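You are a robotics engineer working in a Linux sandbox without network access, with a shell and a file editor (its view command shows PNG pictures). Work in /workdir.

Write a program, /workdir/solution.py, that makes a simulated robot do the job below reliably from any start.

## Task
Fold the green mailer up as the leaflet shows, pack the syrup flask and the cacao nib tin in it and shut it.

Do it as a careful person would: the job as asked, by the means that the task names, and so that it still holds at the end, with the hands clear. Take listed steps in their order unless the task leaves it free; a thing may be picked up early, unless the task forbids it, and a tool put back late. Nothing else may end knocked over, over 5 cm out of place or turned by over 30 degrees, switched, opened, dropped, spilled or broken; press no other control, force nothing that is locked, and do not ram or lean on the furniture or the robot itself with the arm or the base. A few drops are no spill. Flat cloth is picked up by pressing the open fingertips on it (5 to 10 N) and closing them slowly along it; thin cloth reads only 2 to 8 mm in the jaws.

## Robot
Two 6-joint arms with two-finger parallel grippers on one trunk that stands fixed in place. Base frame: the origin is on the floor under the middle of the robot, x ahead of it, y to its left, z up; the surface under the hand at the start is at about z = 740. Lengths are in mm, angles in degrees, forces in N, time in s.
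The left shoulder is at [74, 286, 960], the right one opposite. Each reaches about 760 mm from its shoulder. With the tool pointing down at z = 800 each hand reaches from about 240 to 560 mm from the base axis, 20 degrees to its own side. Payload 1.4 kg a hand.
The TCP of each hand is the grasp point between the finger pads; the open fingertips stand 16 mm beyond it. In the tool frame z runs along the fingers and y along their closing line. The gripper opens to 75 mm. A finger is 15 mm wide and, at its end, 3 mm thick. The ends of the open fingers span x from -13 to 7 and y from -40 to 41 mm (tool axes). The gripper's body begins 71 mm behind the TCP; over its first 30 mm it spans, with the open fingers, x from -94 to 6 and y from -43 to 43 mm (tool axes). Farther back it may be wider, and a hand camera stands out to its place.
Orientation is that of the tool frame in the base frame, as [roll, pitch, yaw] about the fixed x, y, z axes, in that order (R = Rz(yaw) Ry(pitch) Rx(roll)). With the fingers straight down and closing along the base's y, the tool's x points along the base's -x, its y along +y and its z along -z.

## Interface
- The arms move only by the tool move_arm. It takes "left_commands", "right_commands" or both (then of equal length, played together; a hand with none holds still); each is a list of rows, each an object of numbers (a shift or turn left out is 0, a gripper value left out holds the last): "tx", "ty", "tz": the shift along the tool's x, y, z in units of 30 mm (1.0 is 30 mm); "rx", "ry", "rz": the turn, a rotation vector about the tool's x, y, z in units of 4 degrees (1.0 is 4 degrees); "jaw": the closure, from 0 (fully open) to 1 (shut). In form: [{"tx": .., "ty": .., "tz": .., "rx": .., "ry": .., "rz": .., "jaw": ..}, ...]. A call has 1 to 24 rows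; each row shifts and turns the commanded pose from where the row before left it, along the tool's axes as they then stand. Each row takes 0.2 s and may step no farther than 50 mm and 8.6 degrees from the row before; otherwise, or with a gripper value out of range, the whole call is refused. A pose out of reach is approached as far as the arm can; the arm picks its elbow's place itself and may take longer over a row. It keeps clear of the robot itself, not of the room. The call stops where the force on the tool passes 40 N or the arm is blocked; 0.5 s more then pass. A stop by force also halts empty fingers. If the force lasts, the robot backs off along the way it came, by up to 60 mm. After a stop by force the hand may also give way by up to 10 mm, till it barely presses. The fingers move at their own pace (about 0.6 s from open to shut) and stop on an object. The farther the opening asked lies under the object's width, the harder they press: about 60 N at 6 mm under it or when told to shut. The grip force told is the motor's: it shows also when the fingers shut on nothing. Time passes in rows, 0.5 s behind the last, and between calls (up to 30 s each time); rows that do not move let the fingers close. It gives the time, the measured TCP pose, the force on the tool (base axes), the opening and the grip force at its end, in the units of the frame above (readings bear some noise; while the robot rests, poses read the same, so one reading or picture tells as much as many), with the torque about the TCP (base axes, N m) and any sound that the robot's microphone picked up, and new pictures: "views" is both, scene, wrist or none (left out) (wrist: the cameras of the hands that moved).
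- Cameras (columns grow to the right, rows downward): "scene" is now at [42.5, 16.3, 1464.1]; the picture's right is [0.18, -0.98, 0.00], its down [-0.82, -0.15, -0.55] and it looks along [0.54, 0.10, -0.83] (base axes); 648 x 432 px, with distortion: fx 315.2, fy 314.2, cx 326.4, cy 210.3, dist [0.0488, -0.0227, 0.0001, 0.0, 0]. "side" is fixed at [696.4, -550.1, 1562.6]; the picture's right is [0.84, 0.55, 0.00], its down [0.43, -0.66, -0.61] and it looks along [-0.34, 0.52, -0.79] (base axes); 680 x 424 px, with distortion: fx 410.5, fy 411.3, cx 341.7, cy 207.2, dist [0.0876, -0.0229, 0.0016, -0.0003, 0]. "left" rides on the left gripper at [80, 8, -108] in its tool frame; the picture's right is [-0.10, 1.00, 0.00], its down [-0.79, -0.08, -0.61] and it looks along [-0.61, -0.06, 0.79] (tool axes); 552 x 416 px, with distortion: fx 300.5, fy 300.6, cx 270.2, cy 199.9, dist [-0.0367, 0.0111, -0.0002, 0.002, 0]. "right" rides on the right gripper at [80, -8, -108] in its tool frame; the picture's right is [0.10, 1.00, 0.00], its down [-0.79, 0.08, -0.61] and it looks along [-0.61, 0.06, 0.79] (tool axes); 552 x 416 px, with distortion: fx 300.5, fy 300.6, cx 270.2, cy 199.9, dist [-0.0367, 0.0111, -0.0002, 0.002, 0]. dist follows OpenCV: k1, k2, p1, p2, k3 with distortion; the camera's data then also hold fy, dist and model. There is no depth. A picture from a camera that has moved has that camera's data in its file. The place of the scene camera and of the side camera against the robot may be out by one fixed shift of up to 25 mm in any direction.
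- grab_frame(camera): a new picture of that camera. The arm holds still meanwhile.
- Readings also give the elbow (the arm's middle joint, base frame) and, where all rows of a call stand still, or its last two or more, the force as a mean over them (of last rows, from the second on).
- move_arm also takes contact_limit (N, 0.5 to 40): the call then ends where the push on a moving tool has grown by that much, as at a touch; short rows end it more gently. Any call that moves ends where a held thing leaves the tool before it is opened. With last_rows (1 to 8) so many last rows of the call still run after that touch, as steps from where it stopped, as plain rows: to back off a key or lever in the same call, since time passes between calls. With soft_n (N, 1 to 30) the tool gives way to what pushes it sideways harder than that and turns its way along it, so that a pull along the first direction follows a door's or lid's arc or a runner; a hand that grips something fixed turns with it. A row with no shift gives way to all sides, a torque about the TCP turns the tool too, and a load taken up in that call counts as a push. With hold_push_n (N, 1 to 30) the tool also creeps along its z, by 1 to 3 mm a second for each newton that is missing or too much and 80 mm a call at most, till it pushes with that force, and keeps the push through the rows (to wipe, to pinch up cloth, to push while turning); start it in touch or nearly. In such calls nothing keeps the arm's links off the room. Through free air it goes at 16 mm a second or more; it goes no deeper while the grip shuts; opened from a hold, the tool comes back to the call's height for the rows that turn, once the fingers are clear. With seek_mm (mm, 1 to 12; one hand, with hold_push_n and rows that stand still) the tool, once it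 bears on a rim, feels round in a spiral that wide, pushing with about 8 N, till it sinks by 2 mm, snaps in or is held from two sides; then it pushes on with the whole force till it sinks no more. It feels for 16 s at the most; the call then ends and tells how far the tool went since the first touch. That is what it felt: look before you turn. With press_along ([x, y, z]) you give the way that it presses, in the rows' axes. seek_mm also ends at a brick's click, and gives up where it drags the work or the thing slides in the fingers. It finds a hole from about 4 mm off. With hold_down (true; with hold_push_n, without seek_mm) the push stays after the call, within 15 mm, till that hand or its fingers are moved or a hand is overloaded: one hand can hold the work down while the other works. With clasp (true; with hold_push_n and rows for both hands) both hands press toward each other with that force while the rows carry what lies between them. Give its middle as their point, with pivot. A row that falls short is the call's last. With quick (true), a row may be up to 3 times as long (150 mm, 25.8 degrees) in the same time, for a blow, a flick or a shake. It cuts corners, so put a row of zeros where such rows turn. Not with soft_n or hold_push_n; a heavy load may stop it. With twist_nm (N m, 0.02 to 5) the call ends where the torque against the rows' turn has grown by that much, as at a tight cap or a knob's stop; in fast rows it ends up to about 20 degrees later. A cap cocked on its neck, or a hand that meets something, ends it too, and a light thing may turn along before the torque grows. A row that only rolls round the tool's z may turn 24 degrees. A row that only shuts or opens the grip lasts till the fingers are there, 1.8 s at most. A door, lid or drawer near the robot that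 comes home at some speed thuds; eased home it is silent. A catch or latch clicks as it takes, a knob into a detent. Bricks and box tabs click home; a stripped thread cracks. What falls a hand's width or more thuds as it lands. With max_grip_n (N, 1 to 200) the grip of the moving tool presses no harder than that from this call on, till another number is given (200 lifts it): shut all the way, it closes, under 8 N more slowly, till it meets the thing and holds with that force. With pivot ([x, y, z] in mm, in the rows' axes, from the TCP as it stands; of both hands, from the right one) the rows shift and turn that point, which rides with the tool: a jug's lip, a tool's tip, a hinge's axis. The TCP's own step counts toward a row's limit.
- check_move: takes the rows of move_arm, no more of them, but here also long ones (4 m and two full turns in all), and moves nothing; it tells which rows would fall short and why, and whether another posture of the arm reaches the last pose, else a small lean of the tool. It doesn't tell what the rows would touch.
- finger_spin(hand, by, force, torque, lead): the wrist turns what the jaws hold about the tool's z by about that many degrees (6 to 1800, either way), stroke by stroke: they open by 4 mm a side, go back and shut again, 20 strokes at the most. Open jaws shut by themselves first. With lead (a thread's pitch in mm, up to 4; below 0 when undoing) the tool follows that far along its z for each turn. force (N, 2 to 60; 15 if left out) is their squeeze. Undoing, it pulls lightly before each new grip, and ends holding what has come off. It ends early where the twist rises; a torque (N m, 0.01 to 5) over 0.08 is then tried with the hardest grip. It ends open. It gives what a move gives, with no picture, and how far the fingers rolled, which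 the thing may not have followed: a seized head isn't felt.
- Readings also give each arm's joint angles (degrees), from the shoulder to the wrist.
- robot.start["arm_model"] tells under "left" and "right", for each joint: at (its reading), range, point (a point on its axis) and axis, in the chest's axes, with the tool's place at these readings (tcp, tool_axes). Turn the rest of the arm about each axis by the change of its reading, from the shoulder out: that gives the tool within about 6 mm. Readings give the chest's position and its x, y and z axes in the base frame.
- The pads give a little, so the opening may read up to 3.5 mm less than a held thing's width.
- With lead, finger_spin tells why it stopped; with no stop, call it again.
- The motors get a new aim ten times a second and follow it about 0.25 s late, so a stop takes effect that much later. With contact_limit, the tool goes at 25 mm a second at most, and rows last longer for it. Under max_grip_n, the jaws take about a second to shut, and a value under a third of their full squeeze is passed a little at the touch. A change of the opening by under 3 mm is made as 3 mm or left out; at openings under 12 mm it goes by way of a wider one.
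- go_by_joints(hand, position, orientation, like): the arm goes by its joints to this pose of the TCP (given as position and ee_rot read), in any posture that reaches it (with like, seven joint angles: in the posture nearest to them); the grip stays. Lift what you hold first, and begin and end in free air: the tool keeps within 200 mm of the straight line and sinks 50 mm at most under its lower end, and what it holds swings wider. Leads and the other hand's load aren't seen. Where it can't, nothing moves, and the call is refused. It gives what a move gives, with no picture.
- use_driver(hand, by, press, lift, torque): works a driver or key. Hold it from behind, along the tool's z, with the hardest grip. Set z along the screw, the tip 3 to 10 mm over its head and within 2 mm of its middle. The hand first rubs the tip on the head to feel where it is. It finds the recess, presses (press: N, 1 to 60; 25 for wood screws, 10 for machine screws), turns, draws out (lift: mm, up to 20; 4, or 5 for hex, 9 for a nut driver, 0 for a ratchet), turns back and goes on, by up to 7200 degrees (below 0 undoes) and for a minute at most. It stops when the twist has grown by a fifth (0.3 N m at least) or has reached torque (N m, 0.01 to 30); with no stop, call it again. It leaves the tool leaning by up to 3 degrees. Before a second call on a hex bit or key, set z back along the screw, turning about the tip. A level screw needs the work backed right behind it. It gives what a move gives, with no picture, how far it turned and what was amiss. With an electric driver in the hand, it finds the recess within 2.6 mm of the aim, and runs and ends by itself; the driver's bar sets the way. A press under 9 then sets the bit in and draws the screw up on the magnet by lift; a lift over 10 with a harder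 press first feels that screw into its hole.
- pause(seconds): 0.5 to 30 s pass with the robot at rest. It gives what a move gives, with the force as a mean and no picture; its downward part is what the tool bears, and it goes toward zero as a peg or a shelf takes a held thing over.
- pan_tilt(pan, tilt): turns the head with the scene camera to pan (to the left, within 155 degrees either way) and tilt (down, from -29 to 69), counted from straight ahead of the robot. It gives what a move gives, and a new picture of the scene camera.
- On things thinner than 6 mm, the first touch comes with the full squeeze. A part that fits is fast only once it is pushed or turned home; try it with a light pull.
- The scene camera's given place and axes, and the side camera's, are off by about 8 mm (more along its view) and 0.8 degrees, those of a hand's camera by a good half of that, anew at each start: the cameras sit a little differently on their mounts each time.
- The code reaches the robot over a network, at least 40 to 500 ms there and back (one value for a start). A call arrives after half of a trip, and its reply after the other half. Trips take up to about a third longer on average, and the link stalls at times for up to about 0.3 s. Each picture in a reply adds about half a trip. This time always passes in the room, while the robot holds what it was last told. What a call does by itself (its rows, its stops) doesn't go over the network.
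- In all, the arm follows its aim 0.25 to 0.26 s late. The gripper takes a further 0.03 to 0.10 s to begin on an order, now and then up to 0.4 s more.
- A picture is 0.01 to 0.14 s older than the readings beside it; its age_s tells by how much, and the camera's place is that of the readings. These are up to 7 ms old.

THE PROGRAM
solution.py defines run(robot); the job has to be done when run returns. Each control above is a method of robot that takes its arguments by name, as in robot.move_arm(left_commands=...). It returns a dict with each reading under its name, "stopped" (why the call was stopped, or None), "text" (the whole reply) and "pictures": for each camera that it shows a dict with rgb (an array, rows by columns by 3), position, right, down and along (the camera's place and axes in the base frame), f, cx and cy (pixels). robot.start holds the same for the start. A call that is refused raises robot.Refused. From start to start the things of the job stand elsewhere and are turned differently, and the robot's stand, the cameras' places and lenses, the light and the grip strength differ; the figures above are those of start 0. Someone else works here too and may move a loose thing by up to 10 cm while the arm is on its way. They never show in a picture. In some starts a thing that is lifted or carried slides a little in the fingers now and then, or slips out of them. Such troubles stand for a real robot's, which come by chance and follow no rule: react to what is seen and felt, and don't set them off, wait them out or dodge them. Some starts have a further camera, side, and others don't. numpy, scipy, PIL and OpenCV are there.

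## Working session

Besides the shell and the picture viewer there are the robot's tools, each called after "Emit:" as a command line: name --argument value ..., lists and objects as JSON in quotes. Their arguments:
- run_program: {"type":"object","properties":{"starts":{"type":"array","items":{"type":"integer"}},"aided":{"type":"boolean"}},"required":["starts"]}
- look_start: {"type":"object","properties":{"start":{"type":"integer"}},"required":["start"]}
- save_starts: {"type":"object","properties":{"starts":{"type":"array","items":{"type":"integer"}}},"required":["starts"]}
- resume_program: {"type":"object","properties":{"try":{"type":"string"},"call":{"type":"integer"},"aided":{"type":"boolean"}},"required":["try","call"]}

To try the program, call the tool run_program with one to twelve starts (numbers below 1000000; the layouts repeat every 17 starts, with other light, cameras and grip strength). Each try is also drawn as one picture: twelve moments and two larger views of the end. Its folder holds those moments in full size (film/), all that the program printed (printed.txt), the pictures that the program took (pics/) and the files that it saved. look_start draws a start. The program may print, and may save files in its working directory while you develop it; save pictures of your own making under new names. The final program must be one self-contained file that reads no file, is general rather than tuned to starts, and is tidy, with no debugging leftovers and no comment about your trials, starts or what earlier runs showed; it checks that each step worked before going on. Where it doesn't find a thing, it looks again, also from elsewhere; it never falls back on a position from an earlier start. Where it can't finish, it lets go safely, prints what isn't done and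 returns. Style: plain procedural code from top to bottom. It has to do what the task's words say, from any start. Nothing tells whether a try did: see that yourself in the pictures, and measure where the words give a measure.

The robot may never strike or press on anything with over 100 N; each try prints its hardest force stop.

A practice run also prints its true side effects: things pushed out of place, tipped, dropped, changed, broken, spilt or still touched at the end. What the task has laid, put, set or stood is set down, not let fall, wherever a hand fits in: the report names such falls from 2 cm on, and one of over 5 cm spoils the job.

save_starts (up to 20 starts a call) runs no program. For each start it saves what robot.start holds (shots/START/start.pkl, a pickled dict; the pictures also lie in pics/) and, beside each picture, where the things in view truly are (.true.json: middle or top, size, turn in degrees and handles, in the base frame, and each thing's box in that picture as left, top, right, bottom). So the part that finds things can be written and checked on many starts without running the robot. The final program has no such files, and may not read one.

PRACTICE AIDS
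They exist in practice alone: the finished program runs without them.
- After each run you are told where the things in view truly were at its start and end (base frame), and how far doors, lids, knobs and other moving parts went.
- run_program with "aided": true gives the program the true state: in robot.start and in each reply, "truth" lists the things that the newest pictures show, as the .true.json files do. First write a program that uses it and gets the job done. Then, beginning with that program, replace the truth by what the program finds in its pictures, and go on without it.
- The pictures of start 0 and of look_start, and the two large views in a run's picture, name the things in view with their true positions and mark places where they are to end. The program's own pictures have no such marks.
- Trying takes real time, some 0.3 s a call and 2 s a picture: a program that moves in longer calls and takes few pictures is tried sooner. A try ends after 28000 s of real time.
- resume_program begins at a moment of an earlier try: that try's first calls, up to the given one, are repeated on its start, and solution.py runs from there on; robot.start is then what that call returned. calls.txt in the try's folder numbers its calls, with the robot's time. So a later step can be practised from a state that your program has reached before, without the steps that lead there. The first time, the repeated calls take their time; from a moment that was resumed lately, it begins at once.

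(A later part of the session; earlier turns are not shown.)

```bash
cd /workdir && cat cams.py mailer.py
```

```text
# ---------------------------------------------------------------- cameras

def camera_pose(picture):
    u, _, v = np.linalg.svd(np.column_stack([picture['right'], picture['down'], picture['along']]))
    return vec(*picture['position']), u @ v


def project(picture, pose, points):
    Y = (np.asarray(points, float) - pose[0]) @ pose[1]
    z = np.maximum(Y[..., 2], 5)
    x, y = Y[..., 0] / z, Y[..., 1] / z
    k1, k2, p1, p2, k3 = picture.get('dist', np.zeros(5))
    r = np.minimum(x * x + y * y, 2.5)
    g = 1 + r * (k1 + r * (k2 + r * k3))
    return np.stack([picture['f'] * (x * g + 2 * p1 * x * y + p2 * (r + 2 * x * x)) + picture['cx'],
                     picture.get('fy', picture['f']) * (y * g + p1 * (r + 2 * y * y) + 2 * p2 * x * y)
                     + picture['cy']], -1)


def sample(image, uv):
    return cv2.remap(image, np.float32(uv[..., 0]), np.float32(uv[..., 1]), cv2.INTER_LINEAR)


def mount(hand, x):
    p, R = S['mount'][hand]
    return p + x[15:18], rv(x[18:21]) @ R


HALF = np.array([(0, -114.6), (7, -117.5), (10, -124.6), (93, -124.6), (93, -122.5), (120, -121), (143, -108),
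                 (143, -62), (140, -58.8), (93, -58.8), (93, -57.2), (163.5, -57.2), (163.5, -53.2), (235.7, -50.8),
                 (235.7, 50.8), (163.5, 53.2), (163.5, 57.2), (93, 57.2), (93, 58.8), (140, 58.8), (143, 62),
                 (143, 108), (120, 121), (93, 122.5), (83, 127), (100, 131.7), (112.5, 138.3), (125, 148.7),
                 (135, 161), (142.5, 174), (142.5, 207.5), (83, 229), (83, 236), (77.7, 236), (77.7, 279),
                 (75.5, 288), (69, 295), (60, 297.3), (0, 297.3)], float)
OUTLINE = np.vstack([HALF, HALF[-2:0:-1] * [-1, 1]])


def rim(polygon, step=4.0):
    """Points along an anticlockwise polygon, and their outward normals."""
    points, normals = [], []
    for a, b in zip(polygon, np.roll(polygon, -1, 0)):
        n = int(norm(b - a) / step)
        for k in range(n):
            points.append([*(a + (b - a) * (k + .5) / n), 0])
            normals.append(unit([b[1] - a[1], a[0] - b[0], 0]))
    return np.array(points), np.array(normals)


def fit_flat(picture, pose, search=10):
    """The camera's pose against the flat blank, from the blank's outline, with its information matrix."""
    p, R = pose
    image = cv2.GaussianBlur(picture['rgb'].astype(np.float32), (0, 0), .7)
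    red = image[..., 0].copy()
    green = np.float32((image[..., 1] > 1.15 * red) & (image[..., 1] > 40))
    bright = np.float32((red > 100) & (image[..., 1] < 1.1 * red))
    edge, N = rim(OUTLINE)
    soft = cv2.GaussianBlur(green - bright, (0, 0), 3)
    turns = [R @ rv([a, b, 0]) for a in range(-search, search + 1) for b in range(-search, search + 1)]
    scores = [sample(soft, project(picture, (p, Q), np.stack([edge - 4 * N, edge + 4 * N]))) for Q in turns]
    R = turns[np.argmax([np.maximum(v[0], 0) @ np.maximum(-v[1], 0) for v in scores])]
    for reach in (14, 9, 5, 3, 3):
        P = edge + np.outer(((p - edge) * N).sum(1) < 0, [0, 0, CARD])
        uv = project(picture, (p, R), P)
        n = (project(picture, (p, R), P + np.cross([0, 0, 1], N)) - uv)[:, ::-1] * [1, -1]
        n *= (np.sign(((project(picture, (p, R), P + N) - uv) * n).sum(1)) / (np.hypot(*n.T) + 1e-9))[:, None]
        s = np.arange(-reach - 4, reach + 4.1, .5)
        lines = uv[:, None] + s[None, :, None] * n[:, None]
        values = sample(red, lines)
        slope = values[:, 9:-7] - values[:, 7:-9]
        good = slope * (sample(green, lines)[:, :-16] > .9) * (sample(bright, lines)[:, 16:] > .9)
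        i = np.arange(len(P))
        k = np.clip(np.argmax(good * np.exp(-(s[8:-8] / reach) ** 2 / 2), 1), 1, good.shape[1] - 2)
        ok = (good[i, k] > 12) & ((P - p) @ R[:, 2] > 30)
        if ok.sum() < 40:
            return None
        bend = np.minimum(slope[i, k - 1] - 2 * slope[i, k] + slope[i, k + 1], -1e-3)
        offset = s[8:-8][k] + .5 * np.clip(.5 * (slope[i, k - 1] - slope[i, k + 1]) / bend, -1, 1)
        found = uv + offset[:, None] * n

        def misses(x):
            d = project(picture, (p + x[:3], rv(x[3:]) @ R), P[ok]) - found[ok]
            return np.r_[(d * n[ok]).sum(1), x[:3] / 20, x[3:] / 5]

        fit = least_squares(misses, np.zeros(6), loss='cauchy', f_scale=reach / 4)
        p, R = p + fit.x[:3], rv(fit.x[3:]) @ R
    if np.median(abs(fit.fun)) > .7:
        return None
    spread = 2 * np.linalg.inv(fit.jac.T @ fit.jac) + np.diag([.5] * 3 + [.1] * 3) ** 2
    return dict(pose=(p, R), count=int(ok.sum()), weight=np.linalg.cholesky(np.linalg.inv(spread)).T)


def fingertips(hand, reply):
    """Pairs of (point in the fingertip frame, its pixel) for the finger ends in a wrist picture."""
    picture, gap = reply['pictures'][hand], reply[hand + '_opening']
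    pairs = []
    for y in ((-gap / 2 - 1, gap / 2 + 1) if gap > 20 else (0,)):
        point = vec(5.5, y, 0)
        u, v = np.int32(project(picture, S['mount'][hand], point)) - [45, 35]
        patch = cv2.GaussianBlur(picture['rgb'][v:v + 80, u:u + 90, 1].astype(np.float32), (0, 0), .6)
        patch = cv2.resize(patch, None, fx=4, fy=4, interpolation=cv2.INTER_CUBIC)
        dark = np.percentile(patch[-40:], 12)
        level = (dark + np.percentile(patch[:60], 40)) / 2
        for _ in range(2):
            count, labels, stats, _ = cv2.connectedComponentsWithStats(np.uint8(patch < level))
            rooted = [k for k in range(1, count) if stats[k, 1] + stats[k, 3] == len(patch) and stats[k, 1] > 24]
            if not rooted:
                break
            k = max(rooted, key=lambda j: stats[j, 4])
            top = stats[k, 1]
            columns = np.nonzero(labels[top:top + 10] == k)[1]
            above = patch[top - 20:top - 8, int(columns.mean())].mean()
            level = (patch[top + 10:top + 24, int(columns.mean())].mean() + above) / 2
        else:
            if np.ptp(columns) < 56 and above > 1.4 * dark:
                pairs.append((point, vec(u + (columns.mean() + .5) / 4 - .5, v + top / 4 - .5)))
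    return pairs


def box_frame(x):
    return vec(x[0], x[1], TABLE), rot(2, x[2])


def calibrate(views, tips, lenses, guess, spread):
    """Fit both arms' errors and the blank's place to wrist views of the blank and of the fingertips."""
    def unpack(y):
        arms = {h: ARM_MEAN + ARM_SPREAD * y[3 + 21 * k:24 + 21 * k] for k, h in enumerate(HANDS)}
        return guess + spread * y[:3], arms

    def misses(y):
        place, arms = unpack(y)
        out = []
        for h in HANDS:
            m = mount(h, arms[h])
            out += [(project(lenses[h], m, point) - pixel) / .7 for point, pixel in tips[h]]
            if views[h]:
                for view, *pose in zip(views[h], *true_poses(h, np.array([v['q'] for v in views[h]]), arms[h])):
                    p, R = compose(invert(box_frame(place)), compose(pose, m))
                    turn = np.degrees(cv2.Rodrigues(R @ view['pose'][1].T)[0][:, 0])
                    out.append(view['weight'] @ np.r_[p - view['pose'][0], turn])
        r = np.concatenate(out)
        return np.r_[y, r / (1 + r * r / 4) ** .25]

    fit = least_squares(misses, np.zeros(45))
    S['place'], S['arm'] = unpack(fit.x)
    return float(np.sqrt(np.mean(fit.fun[45:] ** 2)))


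# ---------------------------------------------------------------- the mailer

# each panel's parent, a point of its crease, the way it extends from there and its corners, in the flat blank
PANELS = {
    'base': (None, (0, 0), (0, 0), [(-93.2, -56.5), (93.2, -56.5), (93.2, 56.5), (-93.2, 56.5)]),
    'front': ('base', (0, -56.5), (0, -1), [(-90, -124.6), (90, -124.6), (90, -56.5), (-90, -56.5)]),
    'back': ('base', (0, 56.5), (0, 1), [(-90, 56.5), (90, 56.5), (90, 125.6), (-90, 125.6)]),
    'lid': ('back', (0, 125.6), (0, 1), [(-82, 125.6), (82, 125.6), (82, 235.3), (-82, 235.3)]),
    'tuck': ('lid', (0, 235.3), (0, 1), [(-77.7, 235.3), (77.7, 235.3), (77.7, 283), (72, 293), (60, 297.3),
                                         (-60, 297.3), (-72, 293), (-77.7, 283)])}
for which in HANDS:
    for part, parent, corners in (
            (' wall', 'base', [(93.2, 57.2), (93.2, -57.2), (162.3, -57.2), (162.3, 57.2)]),
            (' top', which + ' wall', [(162.3, 53.2), (162.3, -53.2), (169, -53.2), (169, 53.2)]),
            (' lining', which + ' top', [(169, 53.2), (169, -53.2), (236.5, -50.8), (236.5, 50.8)]),
            (' front ear', 'front', [(90, -58.8), (90, -122.5), (120, -121), (143, -108), (143, -59.5)]),
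            (' back ear', 'back', [(90, 58.8), (90, 122.5), (120, 121), (143, 108), (143, 59.5)]),
            (' wing', 'lid', [(82, 127), (82, 229), (142.5, 207.5), (142.5, 174), (125, 148.7), (104, 133)])):
        PANELS[which + part] = (parent, (-side(which) * corners[0][0], 0), (-side(which), 0),
                                [(-side(which) * x, y) for x, y in corners])


def panel(name, folds):
    """The pose that takes the flat blank to where this panel is, given the angles of the creases."""
    parent, point, way, _ = PANELS[name]
    if parent is None:
        return np.zeros(3), np.eye(3)
    point, R = vec(*point, CARD / 2), rv(vec(way[1], -way[0], 0) * folds.get(name, 0))
    return compose(panel(parent, folds), (point - R @ point, R))


def on(name, folds, point):
    p, R = panel(name, folds)
    return p + R @ vec(*point)


def cut_sides(name):
    """The sides of a panel that are cut edges, not creases."""
    corners = np.array(PANELS[name][3])
    creases = [(point, way) for key, (parent, point, way, _) in PANELS.items() if parent and name in (key, parent)]
    pairs = [[k, (k + 1) % len(corners)] for k in range(len(corners))]
    return [pair for pair in pairs if all(abs((corners[pair] - point) @ way).max() > .1 for point, way in creases)]


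CUTS = {name: cut_sides(name) for name in PANELS}
SLOTS = np.array([[(x * u, y * v, CARD) for u, v in ((85.3, 17.5), (90, 17.5), (90, 41), (85.3, 41))]
                  for x in (1, -1) for y in (1, -1)])


def ori(hand, yaw=0, out=0, back=0):
    """Fingers down in the mailer's axes: yaw 0 has the camera to the front, 90 to the hand's own side;
    the hand leans out to that side and back toward the robot."""
    s = side(hand)
    return rv([back, -s * out, 0]) @ rot(2, 90 - s * yaw) @ DOWN


def at(p, R, push=(0, 0, 0), point=(0, 0, 0), twist=(0, 0, 0)):
    """A spot given in the mailer's axes."""
    axes = S['box'][1]
    return spot(compose(S['box'], (vec(*p), R)), axes @ vec(*push), point, axes @ vec(*twist))


def local(pose):
    return compose(invert(S['box']), pose)
```

```bash
cd /workdir && cat eyes.py
```

```text
# ---------------------------------------------------------------- seeing the mailer

PLATE = [(170, -400, 893), (170, 400, 893), (-100, 400, 893), (-100, -400, 893)]
View = namedtuple('View', 'picture pose colours green known')


def balanced(picture):
    """The picture with the table top made white."""
    rgb = cv2.GaussianBlur(picture['rgb'].astype(np.float32), (0, 0), .5)
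    light = rgb.min(2)
    return rgb / np.median(rgb[light >= np.percentile(light, 80)], 0)


def view_of(picture, pose):
    """How much of each pixel is green card, and which pixels the robot does not hide."""
    colours, square = balanced(picture), np.ones((3, 3), np.uint8)
    excess = colours[..., 1] - colours[..., 0]
    tint = excess / (colours[..., 1] + colours[..., 0] + .03)
    pure = np.clip((tint / np.median(np.r_[.25, tint[tint > .12]]) - .3) / .45, 0, 1)
    wide = np.ones((5, 5), np.uint8)
    share = np.clip(1.12 * excess / np.maximum(cv2.dilate(cv2.blur(excess, (3, 3)), wide), .05), 0, 1)
    green = np.maximum(pure, share * cv2.dilate(pure, wide))
    links, hands = np.zeros((2, *green.shape), np.uint8)
    for h in HANDS:
        tips, _, joints, _ = (value[0] for value in chain(h, ik(h, reading(h))[0]))
        for mask, a, b, width in ((links, joints[1], joints[2], 100), (links, joints[2], joints[3], 95),
                                  (hands, joints[3], tips, 280)):
            depth = ((a + b) / 2 - pose[0]) @ pose[1][:, 2]
            if depth > 150:
                cv2.line(mask, *np.int32(project(picture, pose, [a, b])).tolist(), 1, int(picture['f'] * width / depth))
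    cv2.fillConvexPoly(links, np.int32(project(picture, pose, PLATE)), 1)
    dark = cv2.morphologyEx(hands & (colours.max(2) < .52) & (pure < .3), cv2.MORPH_OPEN, np.ones((4, 4), np.uint8))
    return View(picture, pose, colours, green, np.float32(links | cv2.dilate(dark, square, iterations=2) == 0))


def drawn(view, place, folds, window):
    """The mailer's green faces as they would show in a window (left, top, width, height) of a view."""
    pose = compose(invert(box_frame(place)), view.pose)
    canvas, slabs = np.zeros((window[3] * 3, window[2] * 3), np.uint8), []
    for name, (_, _, _, corners) in PANELS.items():
        p, R = panel(name, folds)
        heights = (0, CARD) if (pose[0] - p) @ R[:, 2] > CARD / 2 else (CARD, 0)
        slabs.append((name, np.array([[(x, y, z) for x, y in corners] for z in heights]) @ R.T + p))

    def pixels(points):
        return np.int32((project(view.picture, pose, points) - window[:2] + 1 / 3) * 48)

    for name, slab in sorted(slabs, key=lambda s: -norm(s[1].mean((0, 1)) - pose[0])):
        far, near = pixels(slab)
        cv2.fillConvexPoly(canvas, cv2.convexHull(np.vstack([far, near])), 255, 8, 4)
        for i, j in CUTS[name]:
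            cv2.fillConvexPoly(canvas, np.array([far[i], far[j], near[j], near[i]]), 0, 8, 4)
        cv2.fillConvexPoly(canvas, near, 255, 8, 4)
        if name == 'base':
            cv2.fillPoly(canvas, list(pixels(SLOTS)), 0, 8, 4)
    return np.float32(cv2.resize(canvas, window[2:], interpolation=cv2.INTER_AREA)) / 255


def search_mailer(view, place, folds, turns):
    """Where in the whole picture the mailer fits best."""
    signs, best = (2 * view.green - 1) * view.known, (-np.inf, None)
    size = signs.shape[::-1]
    for turn in turns:
        u, v = np.int32(project(view.picture, view.pose, vec(*place[:2], TABLE))).tolist()
        shape = drawn(view, place + [0, 0, turn], folds, (u - 150, v - 150, 300, 300))
        scores = cv2.filter2D(signs, -1, shape, anchor=(150, 150), borderType=cv2.BORDER_CONSTANT)
        if scores.max() > best[0]:
            best = scores.max(), vec(*on_table(view, np.unravel_index(scores.T.argmax(), size))[:2], place[2] + turn)
    return best[1]


def on_table(view, pixel, height=0):
    """The point of a level over the table that shows at a pixel."""
    ray = vec(0, 0, 1)
    for _ in range(6):
        ray[:2] += (pixel - project(view.picture, (np.zeros(3), np.eye(3)), ray * 100)) / view.picture['f']
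    ray = view.pose[1] @ ray
    return view.pose[0] + ray * (TABLE + height - view.pose[0][2]) / ray[2]


def fit_mailer(view, place, folds, free=(), scan=()):
    """The mailer's place and the angles of the free creases that match a view best, and the share left amiss.
    The creases in scan are tried through their whole range."""
    names = list(dict.fromkeys([*scan, *free]))
    reach = np.array([(x, y, z) for x in (-260, 260) for y in (-150, 320) for z in (0, 130)], float)
    corners = project(view.picture, compose(invert(box_frame(place)), view.pose), reach)
    low, high = (np.int32(np.clip(c, 0, view.green.shape[::-1])).tolist() for c in (corners.min(0), corners.max(0)))
    window = *low, high[0] - low[0], high[1] - low[1]
    green, known = (image[low[1]:high[1], low[0]:high[0]] for image in (view.green, view.known))
    x = vec(*place, *(folds.get(name, 0) for name in names))
    steps = vec(1.5, 1.5, .5, *[2.5] * len(names))

    def misses(y, blur):
        wrong = (drawn(view, y[:3], {**folds, **dict(zip(names, y[3:]))}, window) - green) * known
        return cv2.GaussianBlur(wrong, (0, 0), blur).ravel()

    for blur in (3, 1.5, .8):
        for k in range(3, 3 + len(scan) * (blur > 1)):
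            trials = [np.r_[x[:k], angle, x[k + 1:]] for angle in (x[k], *range(0, 121, 8))]
            x = min(trials, key=lambda y: norm(misses(y, .8)))
        for _ in range(4):
            r = misses(x, blur)
            J = np.array([misses(x + d, blur) - misses(x - d, blur) for d in np.diag(steps)]).T / 2
            move_by = -np.linalg.solve(J.T @ J + .02 * np.eye(len(x)), J.T @ r)
            x = min((x + steps * np.clip(move_by * f, -6, 6) for f in (0, .5, 1, 2)), key=lambda y: norm(misses(y, blur)))
            if abs(move_by).max() < .15:
                break
    folds = {**folds, **dict(zip(names, x[3:].tolist()))}
    shape = drawn(view, x[:3], folds, window) * known
    near_it = cv2.dilate(shape, np.ones((9, 9), np.uint8)) > .5
    return x[:3], folds, float((abs(misses(x, 1.2)).reshape(shape.shape)[near_it] > .5).sum() / (shape.sum() + 1))


# ---------------------------------------------------------------- seeing the flask and the tin

# length (without the flask's cap), width and height
ITEMS = {'syrup flask': vec(92, 52, 22), 'cacao nib tin': vec(80, 52, 20)}


def item_mask(view, name):
    """The pixels that have an item's colour."""
    red, green, blue = np.moveaxis(view.colours, 2, 0)
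    warm = (red - blue > .22 * (red + blue) + .015) & (red > 1.1 * green)
    return np.uint8(warm & ((red > .55) & (red - blue > .3) if name == 'syrup flask' else red < .62))


def block(view, size, place, floor=0):
    """The outline in a view of a block that stands on the table."""
    corners = np.array([(x, y, z) for x in (-.5, .5) for y in (-.5, .5) for z in (0, 1)]) * size + [0, 0, floor]
    p, R = box_frame(place)
    return cv2.convexHull(np.float32(project(view.picture, view.pose, corners @ R.T + p)))[:, 0]


def find_item(view, name):
    """The place (x, y, turn) of an item that lies flat on the table, or None."""
    size, found = ITEMS[name], []
    red, green, blue = np.moveaxis(view.colours, 2, 0)
    stain = np.clip(2 * (red - blue) if name == 'syrup flask' else 1.7 - 2 * green - view.green, 0, 1)

    def contrasts(place, width):
        outline = block(view, size - [1, 1, 0], place)
        sides = np.roll(outline, -1, 0) - outline
        lengths = np.hypot(*sides.T)
        points = outline[:, None] + np.linspace(.1, .9, 9)[:, None] * sides[:, None]
        normals = (sides[:, ::-1] * [1, -1] / lengths[:, None])[:, None] * width
        steps = sample(stain, points - normals) - sample(stain, points + normals)
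        return steps, sample(view.known, points) * lengths[:, None] / (9 * lengths.sum())

    def score(place, width):
        return -np.multiply(*contrasts(place, width)).sum()

    mask = cv2.morphologyEx(item_mask(view, name), cv2.MORPH_CLOSE, np.ones((5, 5), np.uint8))
    for contour in cv2.findContours(mask, cv2.RETR_EXTERNAL, cv2.CHAIN_APPROX_NONE)[0]:
        place = vec(*on_table(view, np.float32(cv2.minAreaRect(contour)[0]), size[2] * .7)[:2], 0)
        area = cv2.contourArea(block(view, size, place))
        if not (150 < place[0] < 850 and abs(place[1]) < 750
                and .35 * area < cv2.contourArea(cv2.convexHull(contour)) < 1.5 * area):
            continue
        pixel = area ** .5 / 30
        place = min((place + [x, y, turn] for x in (-7, 0, 7) for y in (-7, 0, 7) for turn in range(-90, 90, 12)),
                    key=lambda guess: score(guess, 2 * pixel))
        for width in (1.6 * pixel, max(.9, .6 * pixel)):
            place = minimize(score, place, width, 'Nelder-Mead',
                             options=dict(initial_simplex=place + 3 * np.eye(4, 3), xatol=.2, fatol=.002)).x
        steps, weights = contrasts(place, max(1.2, pixel))
        found.append(((weights * (steps > .2)).sum(), place))
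    sure, place = max(found, key=lambda f: f[0], default=(0, None))
    return place if sure > .62 else None
```

```bash
cd /workdir && head -c 29000 job.py
```

```text
# ---------------------------------------------------------------- looking

def park(*hands, wide=False, **options):
    """Take hands to where they hide nothing of the mailer, or with wide nothing of the table."""
    for _ in range(2):
        goals = {h: spot((vec(230, 500 * side(h), 950) if wide else vec(290, 340 * side(h), 935), DOWN)) for h in hands}
        away = [h for h in hands if norm(S['aim'][h].p - goals[h].p) > 1 or options]
        if away:
            move({h: goals[h] for h in away}, **options)
        for h in away:
            if norm(reading(h)[0] - S['command'][h][0]) > 9:
                rest_at_reading(h)
        options = {}


def scene_view():
    view = view_of(S['robot'].grab_frame(camera='scene')['pictures']['scene'], S['eye'])
    return view._replace(known=view.known * S['plain'])


def wrist_view(hand):
    picture = S['robot'].grab_frame(camera=hand)['pictures'][hand]
    return view_of(picture, compose(tip(hand), mount(hand, S['arm'][hand])))


def set_place(place):
    S['place'], S['box'] = vec(*place), box_frame(place)


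def survey(*free, scan=()):
    """Find the mailer anew, with the angles of the named creases."""
    for _ in range(2):
        view = scene_view()
        if S['packed']:
            cv2.fillConvexPoly(view.known, np.int32(block(view, vec(130, 76, 46), S['place'])), 0)
        fits = [fit_mailer(view, S['place'], S['folds'], free, scan)]
        if fits[0][2] > .05:
            guess = search_mailer(view, S['place'], S['folds'], range(-40, 41, 8))
            fits.append(fit_mailer(view, guess, S['folds'], free, scan))
        place, folds, amiss = min(fits, key=lambda fit: fit[2])
        if amiss < .2:
            set_place(place)
            S['folds'] = folds
            return folds
    raise Setback('the mailer is not seen as expected')


def find_blank():
    """Turn the head till the flat blank is in view; gives the picture and the blank's rough place."""
    for pan, tilt in ((0, 62), (25, 62), (-25, 62), (0, 45)):
        picture = S['robot'].pan_tilt(pan=pan, tilt=tilt)['pictures']['scene']
        view = view_of(picture, camera_pose(picture))
        guess = search_mailer(view, vec(370, 0, -90), {}, range(-180, 180, 8))
        place, _, amiss = fit_mailer(view, search_mailer(view, guess, {}, range(-6, 7, 3)), {})
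        if amiss < .15 and drawn(view, place, {}, (0, 0, *view.green.shape[::-1])).sum() > 3000:
            return picture, place
    raise Setback('the mailer is not found')


def measure_arms():
    """Learn the errors of both arms and of the cameras from views of the flat blank."""
    park(*HANDS, wide=True)
    picture, guess = find_blank()
    blank, views, tips = box_frame(guess), {h: [] for h in HANDS}, {h: [] for h in HANDS}
    set_place((np.clip(guess[0], 350, 385), guess[1] / 3, -90))
    for h in HANDS:
        s = side(h)
        for x, y, z, turn, gap in ((110, 0, 95, (-80, 42, 0), 75), (90, -10, 90, (-40, 25, 0), 0),
                                   (40, -10, 110, (0, 10, 0), 75), (130, -10, 70, (0, 35, 12), 0),
                                   (10, -20, 80, (45, 25, 0), 0), (50, 30, 80, (90, 20, 10), 0),
                                   (0, 20, 100, (90, 15, 25), 0), (90, 0, 70, (100, 0, 0), 0)):
            go(h, at((-s * x, y, z), ori(h, *turn)), gap=gap, rest=1, views='wrist')
            tips[h] += fingertips(h, S['reply'])
            fit = fit_flat(S['reply']['pictures'][h], compose(invert(blank), compose(tip(h), mount(h, S['arm'][h]))))
            if fit:
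                views[h].append(dict(fit, q=ik(h, reading(h))[0]))
        park(h, wide=True)
    last, place = find_blank()
    if min(len(v) for v in views.values()) < 5 or norm(place - guess) > 3:
        return False
    calibrate(views, tips, S['robot'].start['pictures'], guess, vec(20, 20, 2))
    set_place(S['place'])
    fit = fit_flat(last, compose(invert(blank), camera_pose(last)), 2)
    if not fit:
        return False
    S['eye'] = compose(S['box'], fit['pose'])
    view = view_of(last, S['eye'])
    own = cv2.dilate(drawn(view, S['place'], {}, (0, 0, *view.green.shape[::-1])), np.ones((9, 9), np.uint8))
    S['plain'] = np.float32(cv2.dilate(np.uint8((view.green > .4) & (own < .1)), np.ones((5, 5), np.uint8)) == 0)
    S['limit'] = (OUTLINE @ S['box'][1][0, :2]).max() + S['place'][0] + 8
    return True


def locate(name):
    """An item's place on the table: from the head, else from the hands."""
    park(*HANDS, wide=True)
    place = find_item(scene_view(), name)
    for h in HANDS:
        for x, y in ((330, 430), (400, 270)):
            if place is None:
                go(h, spot((vec(x, y * side(h), 950), DOWN)))
                place = find_item(wrist_view(h), name)
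                park(h, wide=True)
    if place is None:
        raise Setback('the ' + name + ' is not found')
    return place


# ---------------------------------------------------------------- making room

def from_shoulder(hand, p):
    return vec(p[0] - 60, p[1] - 300 * side(hand))


def stretched(hand, p, push=(0, 0, 0)):
    """Fingers down on a point, leaning toward their shoulder as far as the reach needs."""
    way = from_shoulder(hand, p)
    lean = np.clip((norm(way) - 380) / 4.5, 0, 45)
    return spot((p, rot(2, np.degrees(np.arctan2(way[1], way[0])) - 90) @ ori(hand, 70, 15, lean)), push)


def drag(ways):
    """Press shut fingers on a thing and slide it over the table along lists of points."""
    move({h: swing(h, stretched(h, way[0] + [0, 0, 100])) for h, way in ways.items()}, gap=0)
    move({h: stretched(h, way[0] + [0, 0, 15]) for h, way in ways.items()})
    move({h: [stretched(h, way[0]), stretched(h, way[0], (0, 0, -7))] for h, way in ways.items()}, step=10)
    if all(abs(here(h).p[2] - way[0][2]) < 9 for h, way in ways.items()):
        move({h: [stretched(h, p, vec(0, 0, -7) + 2.5 * (q - o) / (norm(q - o) + 1))
                  for p, o, q in zip(way, way[:1] + way, way[1:] + way[-1:])] for h, way in ways.items()}, step=18)
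    move({h: [stretched(h, here(h).p + [0, 0, z]) for z in (4, 110)] for h in ways})


def hand_for(place):
    return 'left' if place[1] > S['place'][1] else 'right'


def slide_item(name, place):
    """Slide an item to its hand's side of the table, clear of the mailer and within easy reach."""
    hand = hand_for(place)
    start = vec(*place[:2], TABLE + ITEMS[name][2])
    goal = vec(np.clip(place[0], 330, 440), side(hand) * np.clip(side(hand) * place[1], 425, 500), start[2])
    while abs(local((goal, DOWN))[0][0]) < 325 and abs(goal[1]) < 560:
        goal[1] += 10 * side(hand)
    drag({hand: list(np.linspace(start, goal, 4))})


def clear_item(name):
    for _ in range(4):
        place = locate(name)
        if abs(place[1]) > (390 if place[0] < 480 else 315) and norm(from_shoulder(hand_for(place), place)) < 450:
            return True
        slide_item(name, place)


def straighten(x, slack_x, slack_y, slack_turn):
    """Slide the mailer by its side walls, which still lie flat, to squarely before the robot."""
    goal = vec(x, 0, -90)
    for _ in range(4):
        park(*HANDS)
        survey()
        if (abs(S['place'] - goal) < [slack_x, slack_y, slack_turn]).all():
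            return True
        frames = [box_frame(p) for p in np.linspace(S['place'], goal, 4)]
        drag({h: [p + R @ vec(-side(h) * 150, 0, CARD) for p, R in frames] for h in HANDS})


# ---------------------------------------------------------------- front and back wall

def pad(hand, lean, roll=0, yaw=0):
    """A finger's flat side toward the mailer's middle, the hand leaning out to its own side."""
    s = side(hand)
    return rot(2, s * yaw) @ rot(1, -s * lean) @ rot(0, roll) @ ori(hand)


def finger(R, way, gap, x=0):
    """The tip of the finger that lies toward a direction."""
    return x, np.sign(R[:, 1] @ vec(*way)) * gap / 2, 0


def tilted(point, y, yaw, angle):
    """The mailer's pose when it is tipped back about its line y, whose middle is at a point."""
    R = rot(2, yaw) @ rot(0, -angle)
    return vec(*point) - R @ vec(0, y, 0), R


def pinch(hand, goal, **options):
    go(hand, goal, gap=0, rest=3, max_grip_n=200, **options)
    if not .8 < opening(hand) < 5:
        raise Setback('the ' + hand + ' hand missed the card')


def scoop(hand):
    """Get a fingertip under the flat side wall: lift its edge by friction, which leaves it ajar, then slide in."""
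    s = -side(hand)

    def edge(lean, x, z, inward=0, up=0):
        R = pad(hand, lean, 5, 10)
        return at((s * x, -5, z), R, (-s * inward, 0, up), finger(R, (s, 0, -.5), 40, 5))

    go(hand, edge(12, 245, 110), edge(12, 245, 50), gap=40)
    go(hand, edge(12, 243, 14), edge(12, 243, 0, 0, -2.5), step=20)
    z = local(here(hand))[0][2]
    go(hand, edge(12, 236, z, 2, -2.5), edge(12, 236, z, 3.5, -2.5), edge(12, 236, z, 3), edge(12, 235, z + 16, 3, 1),
       step=4)
    go(hand, edge(12, 235, z + 16), edge(12, 250, z + 18), edge(30, 246, z + 10), edge(30, 244, z + 1, 0, -2.5),
       step=12)
    go(hand, edge(30, 236, z + 1, 3.5, -2.5), edge(55, 235, z + 2, 3.5, -2), edge(55, 215, z + 2, 2.5, -1), step=5)


def lift_blank():
    """The right hand takes the blank by a side wall and stands it up, and the left takes its front wall."""
    def weight(z, push=0):
        return at((0, 0, z), ori('left', 90, 25), (0, 0, -push))

    def lining(share):
        return panel('right lining', {'right wall': 9 - 4 * share, 'right top': 9 - 9 * share,
                                      'right lining': 9 - 9 * share})

    go('left', weight(110), weight(40), gap=66)
    go('left', weight(8), weight(5, 14), step=20)
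    scoop('right')
    edge = compose(S['box'], compose(lining(0), (vec(206, 10, CARD / 2), rot(2, -30) @ ori('right', 0, 90))))
    go('right', spot(edge, point=finger(edge[1], (0, 0, -1), 40)), step=10)
    pinch('right', spot(edge), step=7)
    grip = compose(invert(compose(S['box'], lining(0))), tip('right'))
    start, yaw = compose(S['box'], (vec(0, 297.3, 0), DOWN))[0], S['place'][2]
    poses = [tilted(start + (vec(545, 0, TABLE) - start) * f, 297.3, yaw + (-100 - yaw) * f, angle)
             for angle, f in ((8, 0), (16, 0), (24, .2), (32, .5), (40, .8), (48, 1))]
    go('left', weight(8), weight(150), wall_spot(poses[-1], -100, 10), gap=75)
    S['box'] = poses[-1]  # dev
    go('right', *[spot(compose(compose(pose, lining(min(1, .3 * k))), grip)) for k, pose in enumerate(poses, 1)],
       step=25, holding=True)
    go('left', wall_spot(poses[-1], 12, 10), step=20)
    pinch('left', wall_spot(poses[-1], 12, 10))
    held = S['aim']['right']
    go('right', held, gap=40, rest=2)
    go('right', shifted(held, -70 * held.R[:, 2]), spot((vec(280, -380, 940), DOWN)))


def wall_spot(pose, depth, lean):
    """Where the left hand pinches the front wall, with its tips so far past the wall's crease."""
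    return spot(compose(pose, (vec(-35, depth - 56.5, CARD / 2), rot(0, 90) @ ori('left', 90, lean))))


def about(held, line, push, moment):
    """The same grip, pressing a crease (a point of it and its direction) on the table and bending it."""
    return spot((line[0], held.R), (0, 0, -push), held.R.T @ (line[0] - held.p), -moment * line[1])


def fold_back_wall():
    """With the lid on the table, the base is tipped over it, well past upright as the card springs back."""
    def hang(angle, push=0, moment=0, x=BACK_X, y=0, z=0, yaw=BACK_YAW):
        pose = tilted((x, y, TABLE + z), 56.5, yaw, angle)
        S['box'] = pose; S['folds'] = {'back': angle - np.degrees(np.arcsin(z / 241))}  # dev
        return about(wall_spot(pose, 1, 10), (pose[0] + pose[1] @ [-35, 56.5, 0], pose[1][:, 0]), push, moment)

    go('left', hang(55, 1, 100, 370, 8, 150, -96), hang(62, 1, 150, 375, 0, 100, -70), hang(70, 2, 200, z=55),
       step=25, holding=True)
    go('left', hang(80, 3, 300, z=20), hang(90, 9, 380), hang(136, 12, 570), step=15, holding=True)
    go('left', hang(90, 7, 240), hang(56, 1), step=15, holding=True)
    go('left', hang(56), gap=10, rest=1)


def fold_front_wall():
    """The hand takes the front wall short of its crease, lays the base down and bends the wall over it."""
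    def bend(point, yaw, tilt, angle, push, moment):
        pose = tilted(point, -56.5, yaw, tilt)
        S['box'] = pose; S['folds'] = {'back': 55, 'front': angle - tilt}  # dev
        held = wall_spot(compose(pose, panel('front', {'front': angle - tilt})), -32, 25)
        return about(held, (point + pose[1] @ [-35, 0, CARD / 2], pose[1][:, 0]), push, moment)

    def crease(tilt):
        p, R = tilted((BACK_X, 0, TABLE), 56.5, BACK_YAW, tilt)
        return p - 56.5 * R[:, 1]

    held = wall_spot(tilted((BACK_X, 0, TABLE), 56.5, BACK_YAW, 56), -32, 25)
    go('left', held, step=15)
    pinch('left', held)
    low = vec(FRONT_X, 0, TABLE)
    go('left', bend(crease(35), BACK_YAW, 35, 62, 1, 110), bend((crease(12) + low) / 2 + [0, 0, 12], FRONT_YAW, 12, 72, 2, 250),
       bend(low, FRONT_YAW, 0, 85, 6, 360), step=20, holding=True)
    go('left', bend(low, FRONT_YAW, 0, 136, 9, 570), step=15, holding=True)
    go('left', bend(low, FRONT_YAW, 0, 90, 4, 240), bend(low, FRONT_YAW, 0, 80, 2, 170),
       bend(vec(319, 0, TABLE), -90, 0, 80, 2, 170), step=20, holding=True)
    held = slack(S['aim']['left'])
    go('left', held, gap=75, rest=2)
    go('left', shifted(held, [0, 0, 70]))


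BACK_X, BACK_YAW, FRONT_X, FRONT_YAW = 378, -42, 358, -50


def raise_end_walls():
    if not straighten(min(360, S['limit'] - 300), 16, 25, 5):
        return False
    lift_blank()
    fold_back_wall()
    fold_front_wall()
    set_place((368, 5, -90))
    S['folds'] = {'front': 71, 'back': 56}
    park(*HANDS)
    folds = survey('front', 'back')
    return folds['front'] > 52 and folds['back'] > 42


# ---------------------------------------------------------------- ears and side walls

ENDS = {'back': 1, 'front': -1}


def holder(hand, z, push=0):
    """Two fingertips on the base, near the hand's own side."""
    s, R = side(hand), ori(hand, 0, HOLD[1], HOLD[2])
    return at((-s * (HOLD[0] + z * HOLD[1] / 150), -3 - z * .15, z), R, (0, 0, -push), finger(R, (-s, 0, -.5), 30))


HOLD = 42, 15, 16


def hold(hand):
    go(hand, holder(hand, 150), holder(hand, 40), gap=30)
    go(hand, holder(hand, 8), holder(hand, 3, 18), step=15)
    if local(here(hand))[0][2] > 16:
        raise Setback('the ' + hand + ' hand did not get down to the base')


def unhold(hand):
    go(hand, holder(hand, 8), holder(hand, 150))


def sweep_ear(hand, end):
    """Shut fingers push an ear in from outside and nearly flat against its wall, so that it stays square."""
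    s, t, name = -side(hand), ENDS[end], f'{hand} {end} ear'
    R = rot(2, -s * 14) @ ori(hand, -66, 43) if t > 0 else rot(2, s * 6) @ ori(hand, -82, 43)
    wall, ear = S['folds'][end], S['folds'].get(name, 0)

    def on_ear(angle, push):
        folds = {name: angle, end: np.interp(angle, [0, 20, 50, 115], [wall + 5, wall / 2 + 46, wall / 2 + 50, 60])}
        if ear > 45:
            folds[end] = 60
        S['folds'].update(folds)  # dev
        return at(on(name, folds, (s * 124, t * 83, -3)), R, push * panel(name, folds)[1][:, 2])

    if ear > 45:
        go(hand, at((s * 170, t * 40, 80), R), at((s * 125, t * 45, 42), R), gap=0)
        go(hand, on_ear(80, 1), step=12)
    else:
        go(hand, at((s * 190, t * 60, 90), R), at((s * 185, t * 95, 60), R), at((s * 165, t * 103, 27), R),
           at((s * 126, t * 103, 27), R), gap=0)
        go(hand, on_ear(0, 1), on_ear(20, 2.4), on_ear(45, 2.4), on_ear(70, 2.4), on_ear(95, 2.3), step=12)
    near(hand, on_ear(115, 2.2), on_ear(140, 2), on_ear(162, 2), step=12, mask=(1, 1, 0), tolerance=5, tries=1)
    go(hand, on_ear(125, 1), on_ear(90, 0), at((s * 140, t * 40, 45), R), at((s * 200, t * 20, 80), R), step=20)
    S['folds'].update({name: 80, end: 55})


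def fold_ears(hand):
    ears = [f'{hand} {end} ear' for end in ENDS]
    survey(*ENDS, scan=ears)
    hold(other(hand))
    for _ in range(3):
        for end, ear in zip(ENDS, ears):
            if S['folds'][ear] < 70:
                sweep_ear(hand, end)
        folds = survey(*ENDS, scan=ears)
        if min(folds[ear] for ear in ears) >= 70:
            break
    unhold(other(hand))
    park(*HANDS)
    return min(folds[ear] for ear in ears) > 62


def on_door(hand, angle, r, lean, push):
    """The lower fingertip under a side wall that stands at an angle."""
    s, c, n = -side(hand), np.cos(np.radians(angle)), np.sin(np.radians(angle))
    R = rot(0, angle / 10) @ pad(hand, lean)
    S['folds'][hand + ' wall'] = angle  # dev
    return at((s * (93.2 + r * c + 1.4 * n), -5, 1.4 + r * n - 1.4 * c), R, (-s * push * n, 0, push * c),
              finger(R, (s, 0, -.5), 75, 5))


def raise_door(hand, *further):
    """Swing a side wall up while its lining is still straight."""
    if S['folds'].get(hand + ' wall', 0) < 20:
        scoop(hand)
    else:
        go(hand, at((-side(hand) * 260, -14, 110), pad(hand, 45)), wrapping(hand, 66, 245, 30, gap=20), gap=20)
    go(hand, on_door(hand, 20, 85, 60, 1), step=12, gap=75, gradual=True)
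    near(hand, on_door(hand, 35, 72, 60, 2), *(on_door(hand, *k) for k in further), step=12, mask=(1, 0, 0),
         tolerance=4, tries=2)


def crease_right_wall():
    """Bend the right wall far over, so that it stands high enough to clear the ears when the end walls rise."""
    survey(*ENDS, scan=['right wall'])
    hold('left')
    raise_door('right', (60, 64, 55, 2.5), (90, 62, 40, 2.5), (122, 62, 30, 3.8))
    go('right', *(on_door('right', *k) for k in ((90, 64, 40, 2), (60, 68, 50, 0), (45, 76, 55, 0), (45, 175, 55, 0))),
       step=20)
    S['folds'].update({'right wall': 62, 'back': 46, 'front': 55})
    unhold('left')
    park(*HANDS)
    return survey(*ENDS, 'right front ear', 'right back ear', scan=['right wall'])['right wall'] > 52


def draw_wall(end):
    """The edge of a finger presses on a left ear's top and draws it inward, which lifts its wall."""
    t, R = ENDS[end], ori('left', -90, 47)
    y = np.clip(abs(on('left ' + end + ' ear', S['folds'], (-138, t * 111, 0))[1]), 46, 64)

    def on_top(y, z, down=0, inward=0):
        return at((-74, t * y, z), R, (0, -t * inward, -down), finger(R, (0, t, 0), 24, -5))

    go('left', on_top(y, 100), gap=24)
    go('left', on_top(y, 78), on_top(y, 70, 4), step=8)
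    S['folds'][end] = 80  # dev
    go('left', on_top(42, 68, 5, .5), on_top(26, 66, 5, .5), step=8)
    S['folds'][end] = 68
    go('left', *(shifted(here('left'), [0, 0, z]) for z in (8, 34)), step=12)


def rail(hand, x, z, down=0, inward=0, y=0, yaw=-90):
    """The slanted edges of the fingers laid level across a side of the mailer."""
    s = -side(hand)
    return at((s * x, y, z), ori(hand, yaw, 47), (-s * inward, 0, -down), (-5, 0, 0))


def close_end_walls():
    """Both left fingers press on the tops of the left ears and shut, which stands both end walls up."""
    go('left', rail('left', 72, 98), gap=75)
    bias = near('left', rail('left', 72, 82), tolerance=2, tries=2, mask=(0, 1, 0))
    go('left', shifted(rail('left', 72, 74), bias), shifted(rail('left', 72, 68, 8), bias), step=6)
    S['folds'].update(front=85, back=85)
    go('left', shifted(rail('left', 72, 66, 12), bias), step=1.5, gap=50, gradual=True)
    go('left', shifted(rail('left', 72, 62, 15), bias), step=1.5, gap=30, gradual=True)


def wrapping(hand, lean, x, z, inward=0, down=0, gap=58):
    s, R = -side(hand), rot(0, 20) @ pad(hand, lean)
    return at((s * x, -14, z), R, (-s * inward, 0, -down), finger(R, (s, 0, -.5), gap))


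def astride(hand, z, down=0, x=90):
    return at((-side(hand) * x, -8, z), rot(0, 19) @ pad(hand, 0), (0, 0, -down))


def wall_names(hand):
    return [hand + part for part in (' wall', ' top', ' lining')]


def wrap(hand):
    """One finger stands the side wall up while the other rolls its lining over the ears; then they squeeze it."""
    G = lambda *f: S['folds'].update(zip(wall_names(hand), f), **{hand + ' front ear': 90, hand + ' back ear': 90})  # dev
    G(85, 0, 0)  # dev
    go(hand, wrapping(hand, 66, 170, 40), wrapping(hand, 62, 125, 50, 1), step=15, gap=58, gradual=True)
    G(90, 45, 10)  # dev
    near(hand, wrapping(hand, 52, 99, 54, 2.5, 1.5), step=12, mask=(1, 0, 1))
    G(90, 97, 25)  # dev
    go(hand, wrapping(hand, 25, 98, 56, 2, 3), wrapping(hand, 0, 98, 55, 0, 4), step=12)
    G(90, 90, 68)  # dev
    go(hand, wrapping(hand, 0, 97, 35, 0, 4, 46), wrapping(hand, 0, 96, 13, 0, 3, 35), step=6, gap=35, gradual=True)
    near(hand, wrapping(hand, 0, 96, 13, 0, 1, 35), mask=(0, 1, 1), tries=2)
    held = slack(shifted(S['aim'][hand], 5 * side(hand) * S['box'][1][:, 0]))._replace(point=np.zeros(3))
    S['folds'].update(dict.fromkeys(wall_names(hand) + [hand + ' front ear', hand + ' back ear'], 90))
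    go(hand, held, gap=0, gradual=True, step=4, max_grip_n=200, rest=4)


def lock(hand):
    """Squeezed, the tabs are over their slots: the fingers slide the lining down, then press the wall's top home."""
    held = S['aim'][hand]
    for _ in range(2):
        if opening(hand) > 10.5:
            go(hand, held, gap=0, rest=6)
    held = held._replace(push=vec(0, 0, -18, 0, 0, 0))
    go(hand, held, step=8)
    for grip in (13, 9, 6):
        go(hand, held, gap=0, max_grip_n=grip, rest=4)
    go(hand, astride(hand, 15), gap=30, max_grip_n=200, rest=2)
    go(hand, astride(hand, 110), at((-side(hand) * 150, -10, 130), ori(hand, -30, 35)))
    if sum(survey(scan=wall_names(hand))[name] for name in wall_names(hand)) < 245:
        return
    S['folds'].update(dict.fromkeys(wall_names(hand), 90))
    go(hand, rail(hand, 66, 100, y=-3, yaw=-86), gap=0)
    go(hand, rail(hand, 66, 78, y=-3, yaw=-86), rail(hand, 66, 72, 24, y=-3, yaw=-86), step=8, rest=1)
    go(hand, rail(hand, 66, 76, y=-3, yaw=-86), rail(hand, 66, 100, y=-3, yaw=-86),
       at((-side(hand) * 150, -10, 130), ori(hand, -30, 35)))


def roll_wall(hand):
    """Roll a side wall over and lock it, till both its tabs have clicked."""
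    clicks = S['clicks']
    for _ in range(3):
        if sum(S['folds'].get(name, 0) for name in wall_names(hand)) > 245:
            go(hand, astride(hand, 110), astride(hand, 13), gap=36)
            go(hand, astride(hand, 13), gap=0, max_grip_n=200, rest=4)
        else:
            go(hand, wrapping(hand, 55, 250, 110, gap=20), wrapping(hand, 66, 235, 32, gap=20), gap=20)
            wrap(hand)
        lock(hand)
        if S['clicks'] >= clicks + 2:
            break
    return sum(survey(scan=wall_names(hand))[name] for name in wall_names(hand)) > 245


def close_right_wall():
    survey(*ENDS, 'left front ear', 'left back ear', *wall_names('right'))
    hold('right')
    go('left', rail('left', 120, 125, yaw=-60))
    for _ in range(3):
        for end in ENDS:
            if S['folds'][end] < 63:
                draw_wall(end)
        close_end_walls()
        folds = survey(*ENDS, scan=ENDS)
        if min(folds['front'], folds['back']) > 79:
            break
        go('left', slack(S['aim']['left']), rail('left', 72, 100), step=12)
        survey(*ENDS, 'left front ear', 'left back ear')
    else:
        raise Setback('the end walls do not stand up')
    unhold('right')
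    go('right', wrapping('right', 20, 130, 175), wrapping('right', 45, 215, 165))
    done = roll_wall('right')
    S['folds'].update(dict.fromkeys(wall_names('right'), 90))
    go('left', rail('left', 72, 62, 6, 2), rail('left', 56, 64, 4, 2), step=6)
    go('left', rail('left', 60, 100), rail('left', 150, 130, yaw=-40))
    park(*HANDS)
    return done


def close_left_wall():
    survey(*ENDS, 'left front ear', 'left back ear', scan=wall_names('left'))
    go('right', astride('right', 120), astride('right', 36), gap=44)
    go('right', astride('right', 36), gap=0, max_grip_n=200, rest=3)
    go('right', astride('right', 36, 12))
    for _ in range(3):
        if S['folds']['left wall'] > 28:
            break
        raise_door('left', (60, 64, 60, 2.5), (85, 60, 58, 2.5))
        go('left', *(on_door('left', *k) for k in ((60, 66, 58, 1), (40, 76, 60, 0), (35, 175, 60, 0))), step=20)
        survey(scan=['left wall'])
    done = S['folds']['left wall'] > 28 and roll_wall('left')
    go('right', astride('right', 36), gap=44, rest=2)
    go('right', astride('right', 125))
    park(*HANDS)
    if done:
        S['folds'].update(dict.fromkeys([*ENDS, *wall_names('left')], 90))
    return done


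# ---------------------------------------------------------------- packing

def in_mailer(name):
    """Whether an item's colour shows inside the mailer."""
    view = scene_view()
    inside = np.zeros(view.green.shape, np.uint8)
    cv2.fillConvexPoly(inside, np.int32(block(view, vec(165, 105, 50), S['place'])), 1)
    seen = cv2.findNonZero(cv2.morphologyEx(item_mask(view, name) & inside, cv2.MORPH_OPEN, np.ones((2, 2), np.uint8)))
    return seen is not None and len(seen) > .1 * cv2.contourArea(block(view, ITEMS[name], S['place']))


def pick(name):
    """Take an item across its width; gives the hand."""
    place = locate(name)
    hand = hand_for(place)
    if norm(from_shoulder(hand, place)) > 460 or abs(local(box_frame(place))[0][0]) < 230:
        slide_item(name, place)
        place = locate(name)

    def over(z):
        p = vec(*place[:2], TABLE + z)
        turns = [rot(2, place[2] + k) @ ori(hand, 90, 15) for k in (0, 180)]
        return spot((p, min(turns, key=lambda R: abs(ik(hand, (vec(*p[:2], TABLE), R))[0][5] + 20))))

    go(hand, *swing(hand, over(110)), over(55), gap=75)
    seen = find_item(wrist_view(hand), name)
    if seen is None or norm(seen[:2] - place[:2]) > 20:
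        raise Setback('the ' + name + ' is not where it was')
    place = vec(*(seen[:2] + place[:2]) / 2, place[2])
    near(hand, over(35), over(8), step=15, tolerance=2)
    go(hand, S['aim'][hand], gap=0, max_grip_n=25, rest=5)
    if not 46 < opening(hand) < 57:
        raise Setback('the ' + name + ' is not in the fingers')
    return hand, here(hand).p[2] - TABLE


def pack(name):
    survey()
    if name in S['packed'] and in_mailer(name):
        return True
    hand, height = pick(name)
    floor = CARD + sum(ITEMS[below][2] for below in S['packed'] if below != name)

    def inside(z, down=0, x=0):
        return at((-side(hand) * x, 5 - z * .14, height + floor + z + 3), ori(hand, 90, 15, 8), (0, 0, -down))

    S['packed'] = list(dict.fromkeys(S['packed'] + [name]))
    go(hand, shifted(S['aim'][hand], [0, 0, 100]), holding=True)
    go(hand, *swing(hand, inside(105 - floor, 0, 200)), holding=True)
    survey()
    go(hand, inside(100 - floor, 0, 100), inside(100 - floor), holding=True)
    bias = near(hand, inside(15), tolerance=2, step=20, holding=True)
    go(hand, shifted(inside(-1, 2), bias), step=8, holding=True)
    go(hand, slack(S['aim'][hand]), gap=60, rest=3)
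    go(hand, inside(100 - floor), inside(130 - floor, 0, 215))
    park(hand)
    return in_mailer(name)


# ---------------------------------------------------------------- the lid

WINGS = 'left wing', 'right wing'


def crease_wings():
    """Both hands pinch the wings and bend them forward, in turn far past square."""
    def on_wing(hand, angle, out=0):
        grip = vec(-side(hand) * (118 + out), 183.6 + out * .7, CARD / 2), rot(0, -90) @ ori(hand, 90, 52)
        S['folds'][hand + ' wing'] = angle  # dev
        return at(*compose(panel(hand + ' wing', {'back': 90, hand + ' wing': angle}), grip))

    angles = {h: S['folds'][h + ' wing'] for h in HANDS}
    go_both(lambda h: swing(h, on_wing(h, angles[h], 54)), gap=50)
    go_both(lambda h: on_wing(h, angles[h]), step=20)
    go_both(lambda h: on_wing(h, angles[h]), gap=0, max_grip_n=200, rest=2)
    if not all(.8 < opening(h) < 5 for h in HANDS):
        raise Setback('a wing is not in the fingers')
    set_place((385, 0, -90))
    for turns in (((25, 25), (50, 45), (82, 45), (116, 45)), ((85, 52), (60, 60), (60, 88), (60, 116)),
                  ((60, 88), (60, 60))):
        go_both(lambda h: [on_wing(h, pair[HANDS.index(h)]) for pair in turns], step=15)
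    go_both(lambda h: on_wing(h, 60), gap=30, rest=1)
    go_both(lambda h: on_wing(h, 60, 44))
    S['folds'].update(dict.fromkeys(WINGS, 60))


def squeeze_wings():
    """Astride the lid, the fingers press both wings flat against it, from where they spring back to square."""
    def astride_lid(hand, x, front, gap, inward=0):
        s = -side(hand)
        p, R = compose(panel('lid', {'back': 90}), (vec(s * x, 187.6, front), rot(0, -90) @ ori(hand, 90, 65)))
        return at(p, R, (-s * inward, 0, 0), finger(R, (0, -1, 0), gap))

    def path(*stops):
        return lambda h: [astride_lid(h, *stop) for stop in stops]

    go_both(lambda h: swing(h, astride_lid(h, 170, 70, 54)) + [astride_lid(h, 150, 38, 54)], gap=54)
    go_both(path((112, 38, 54)), step=15)
    S['folds'].update(dict.fromkeys(WINGS, 100))  # dev
    go_both(path((96,
```

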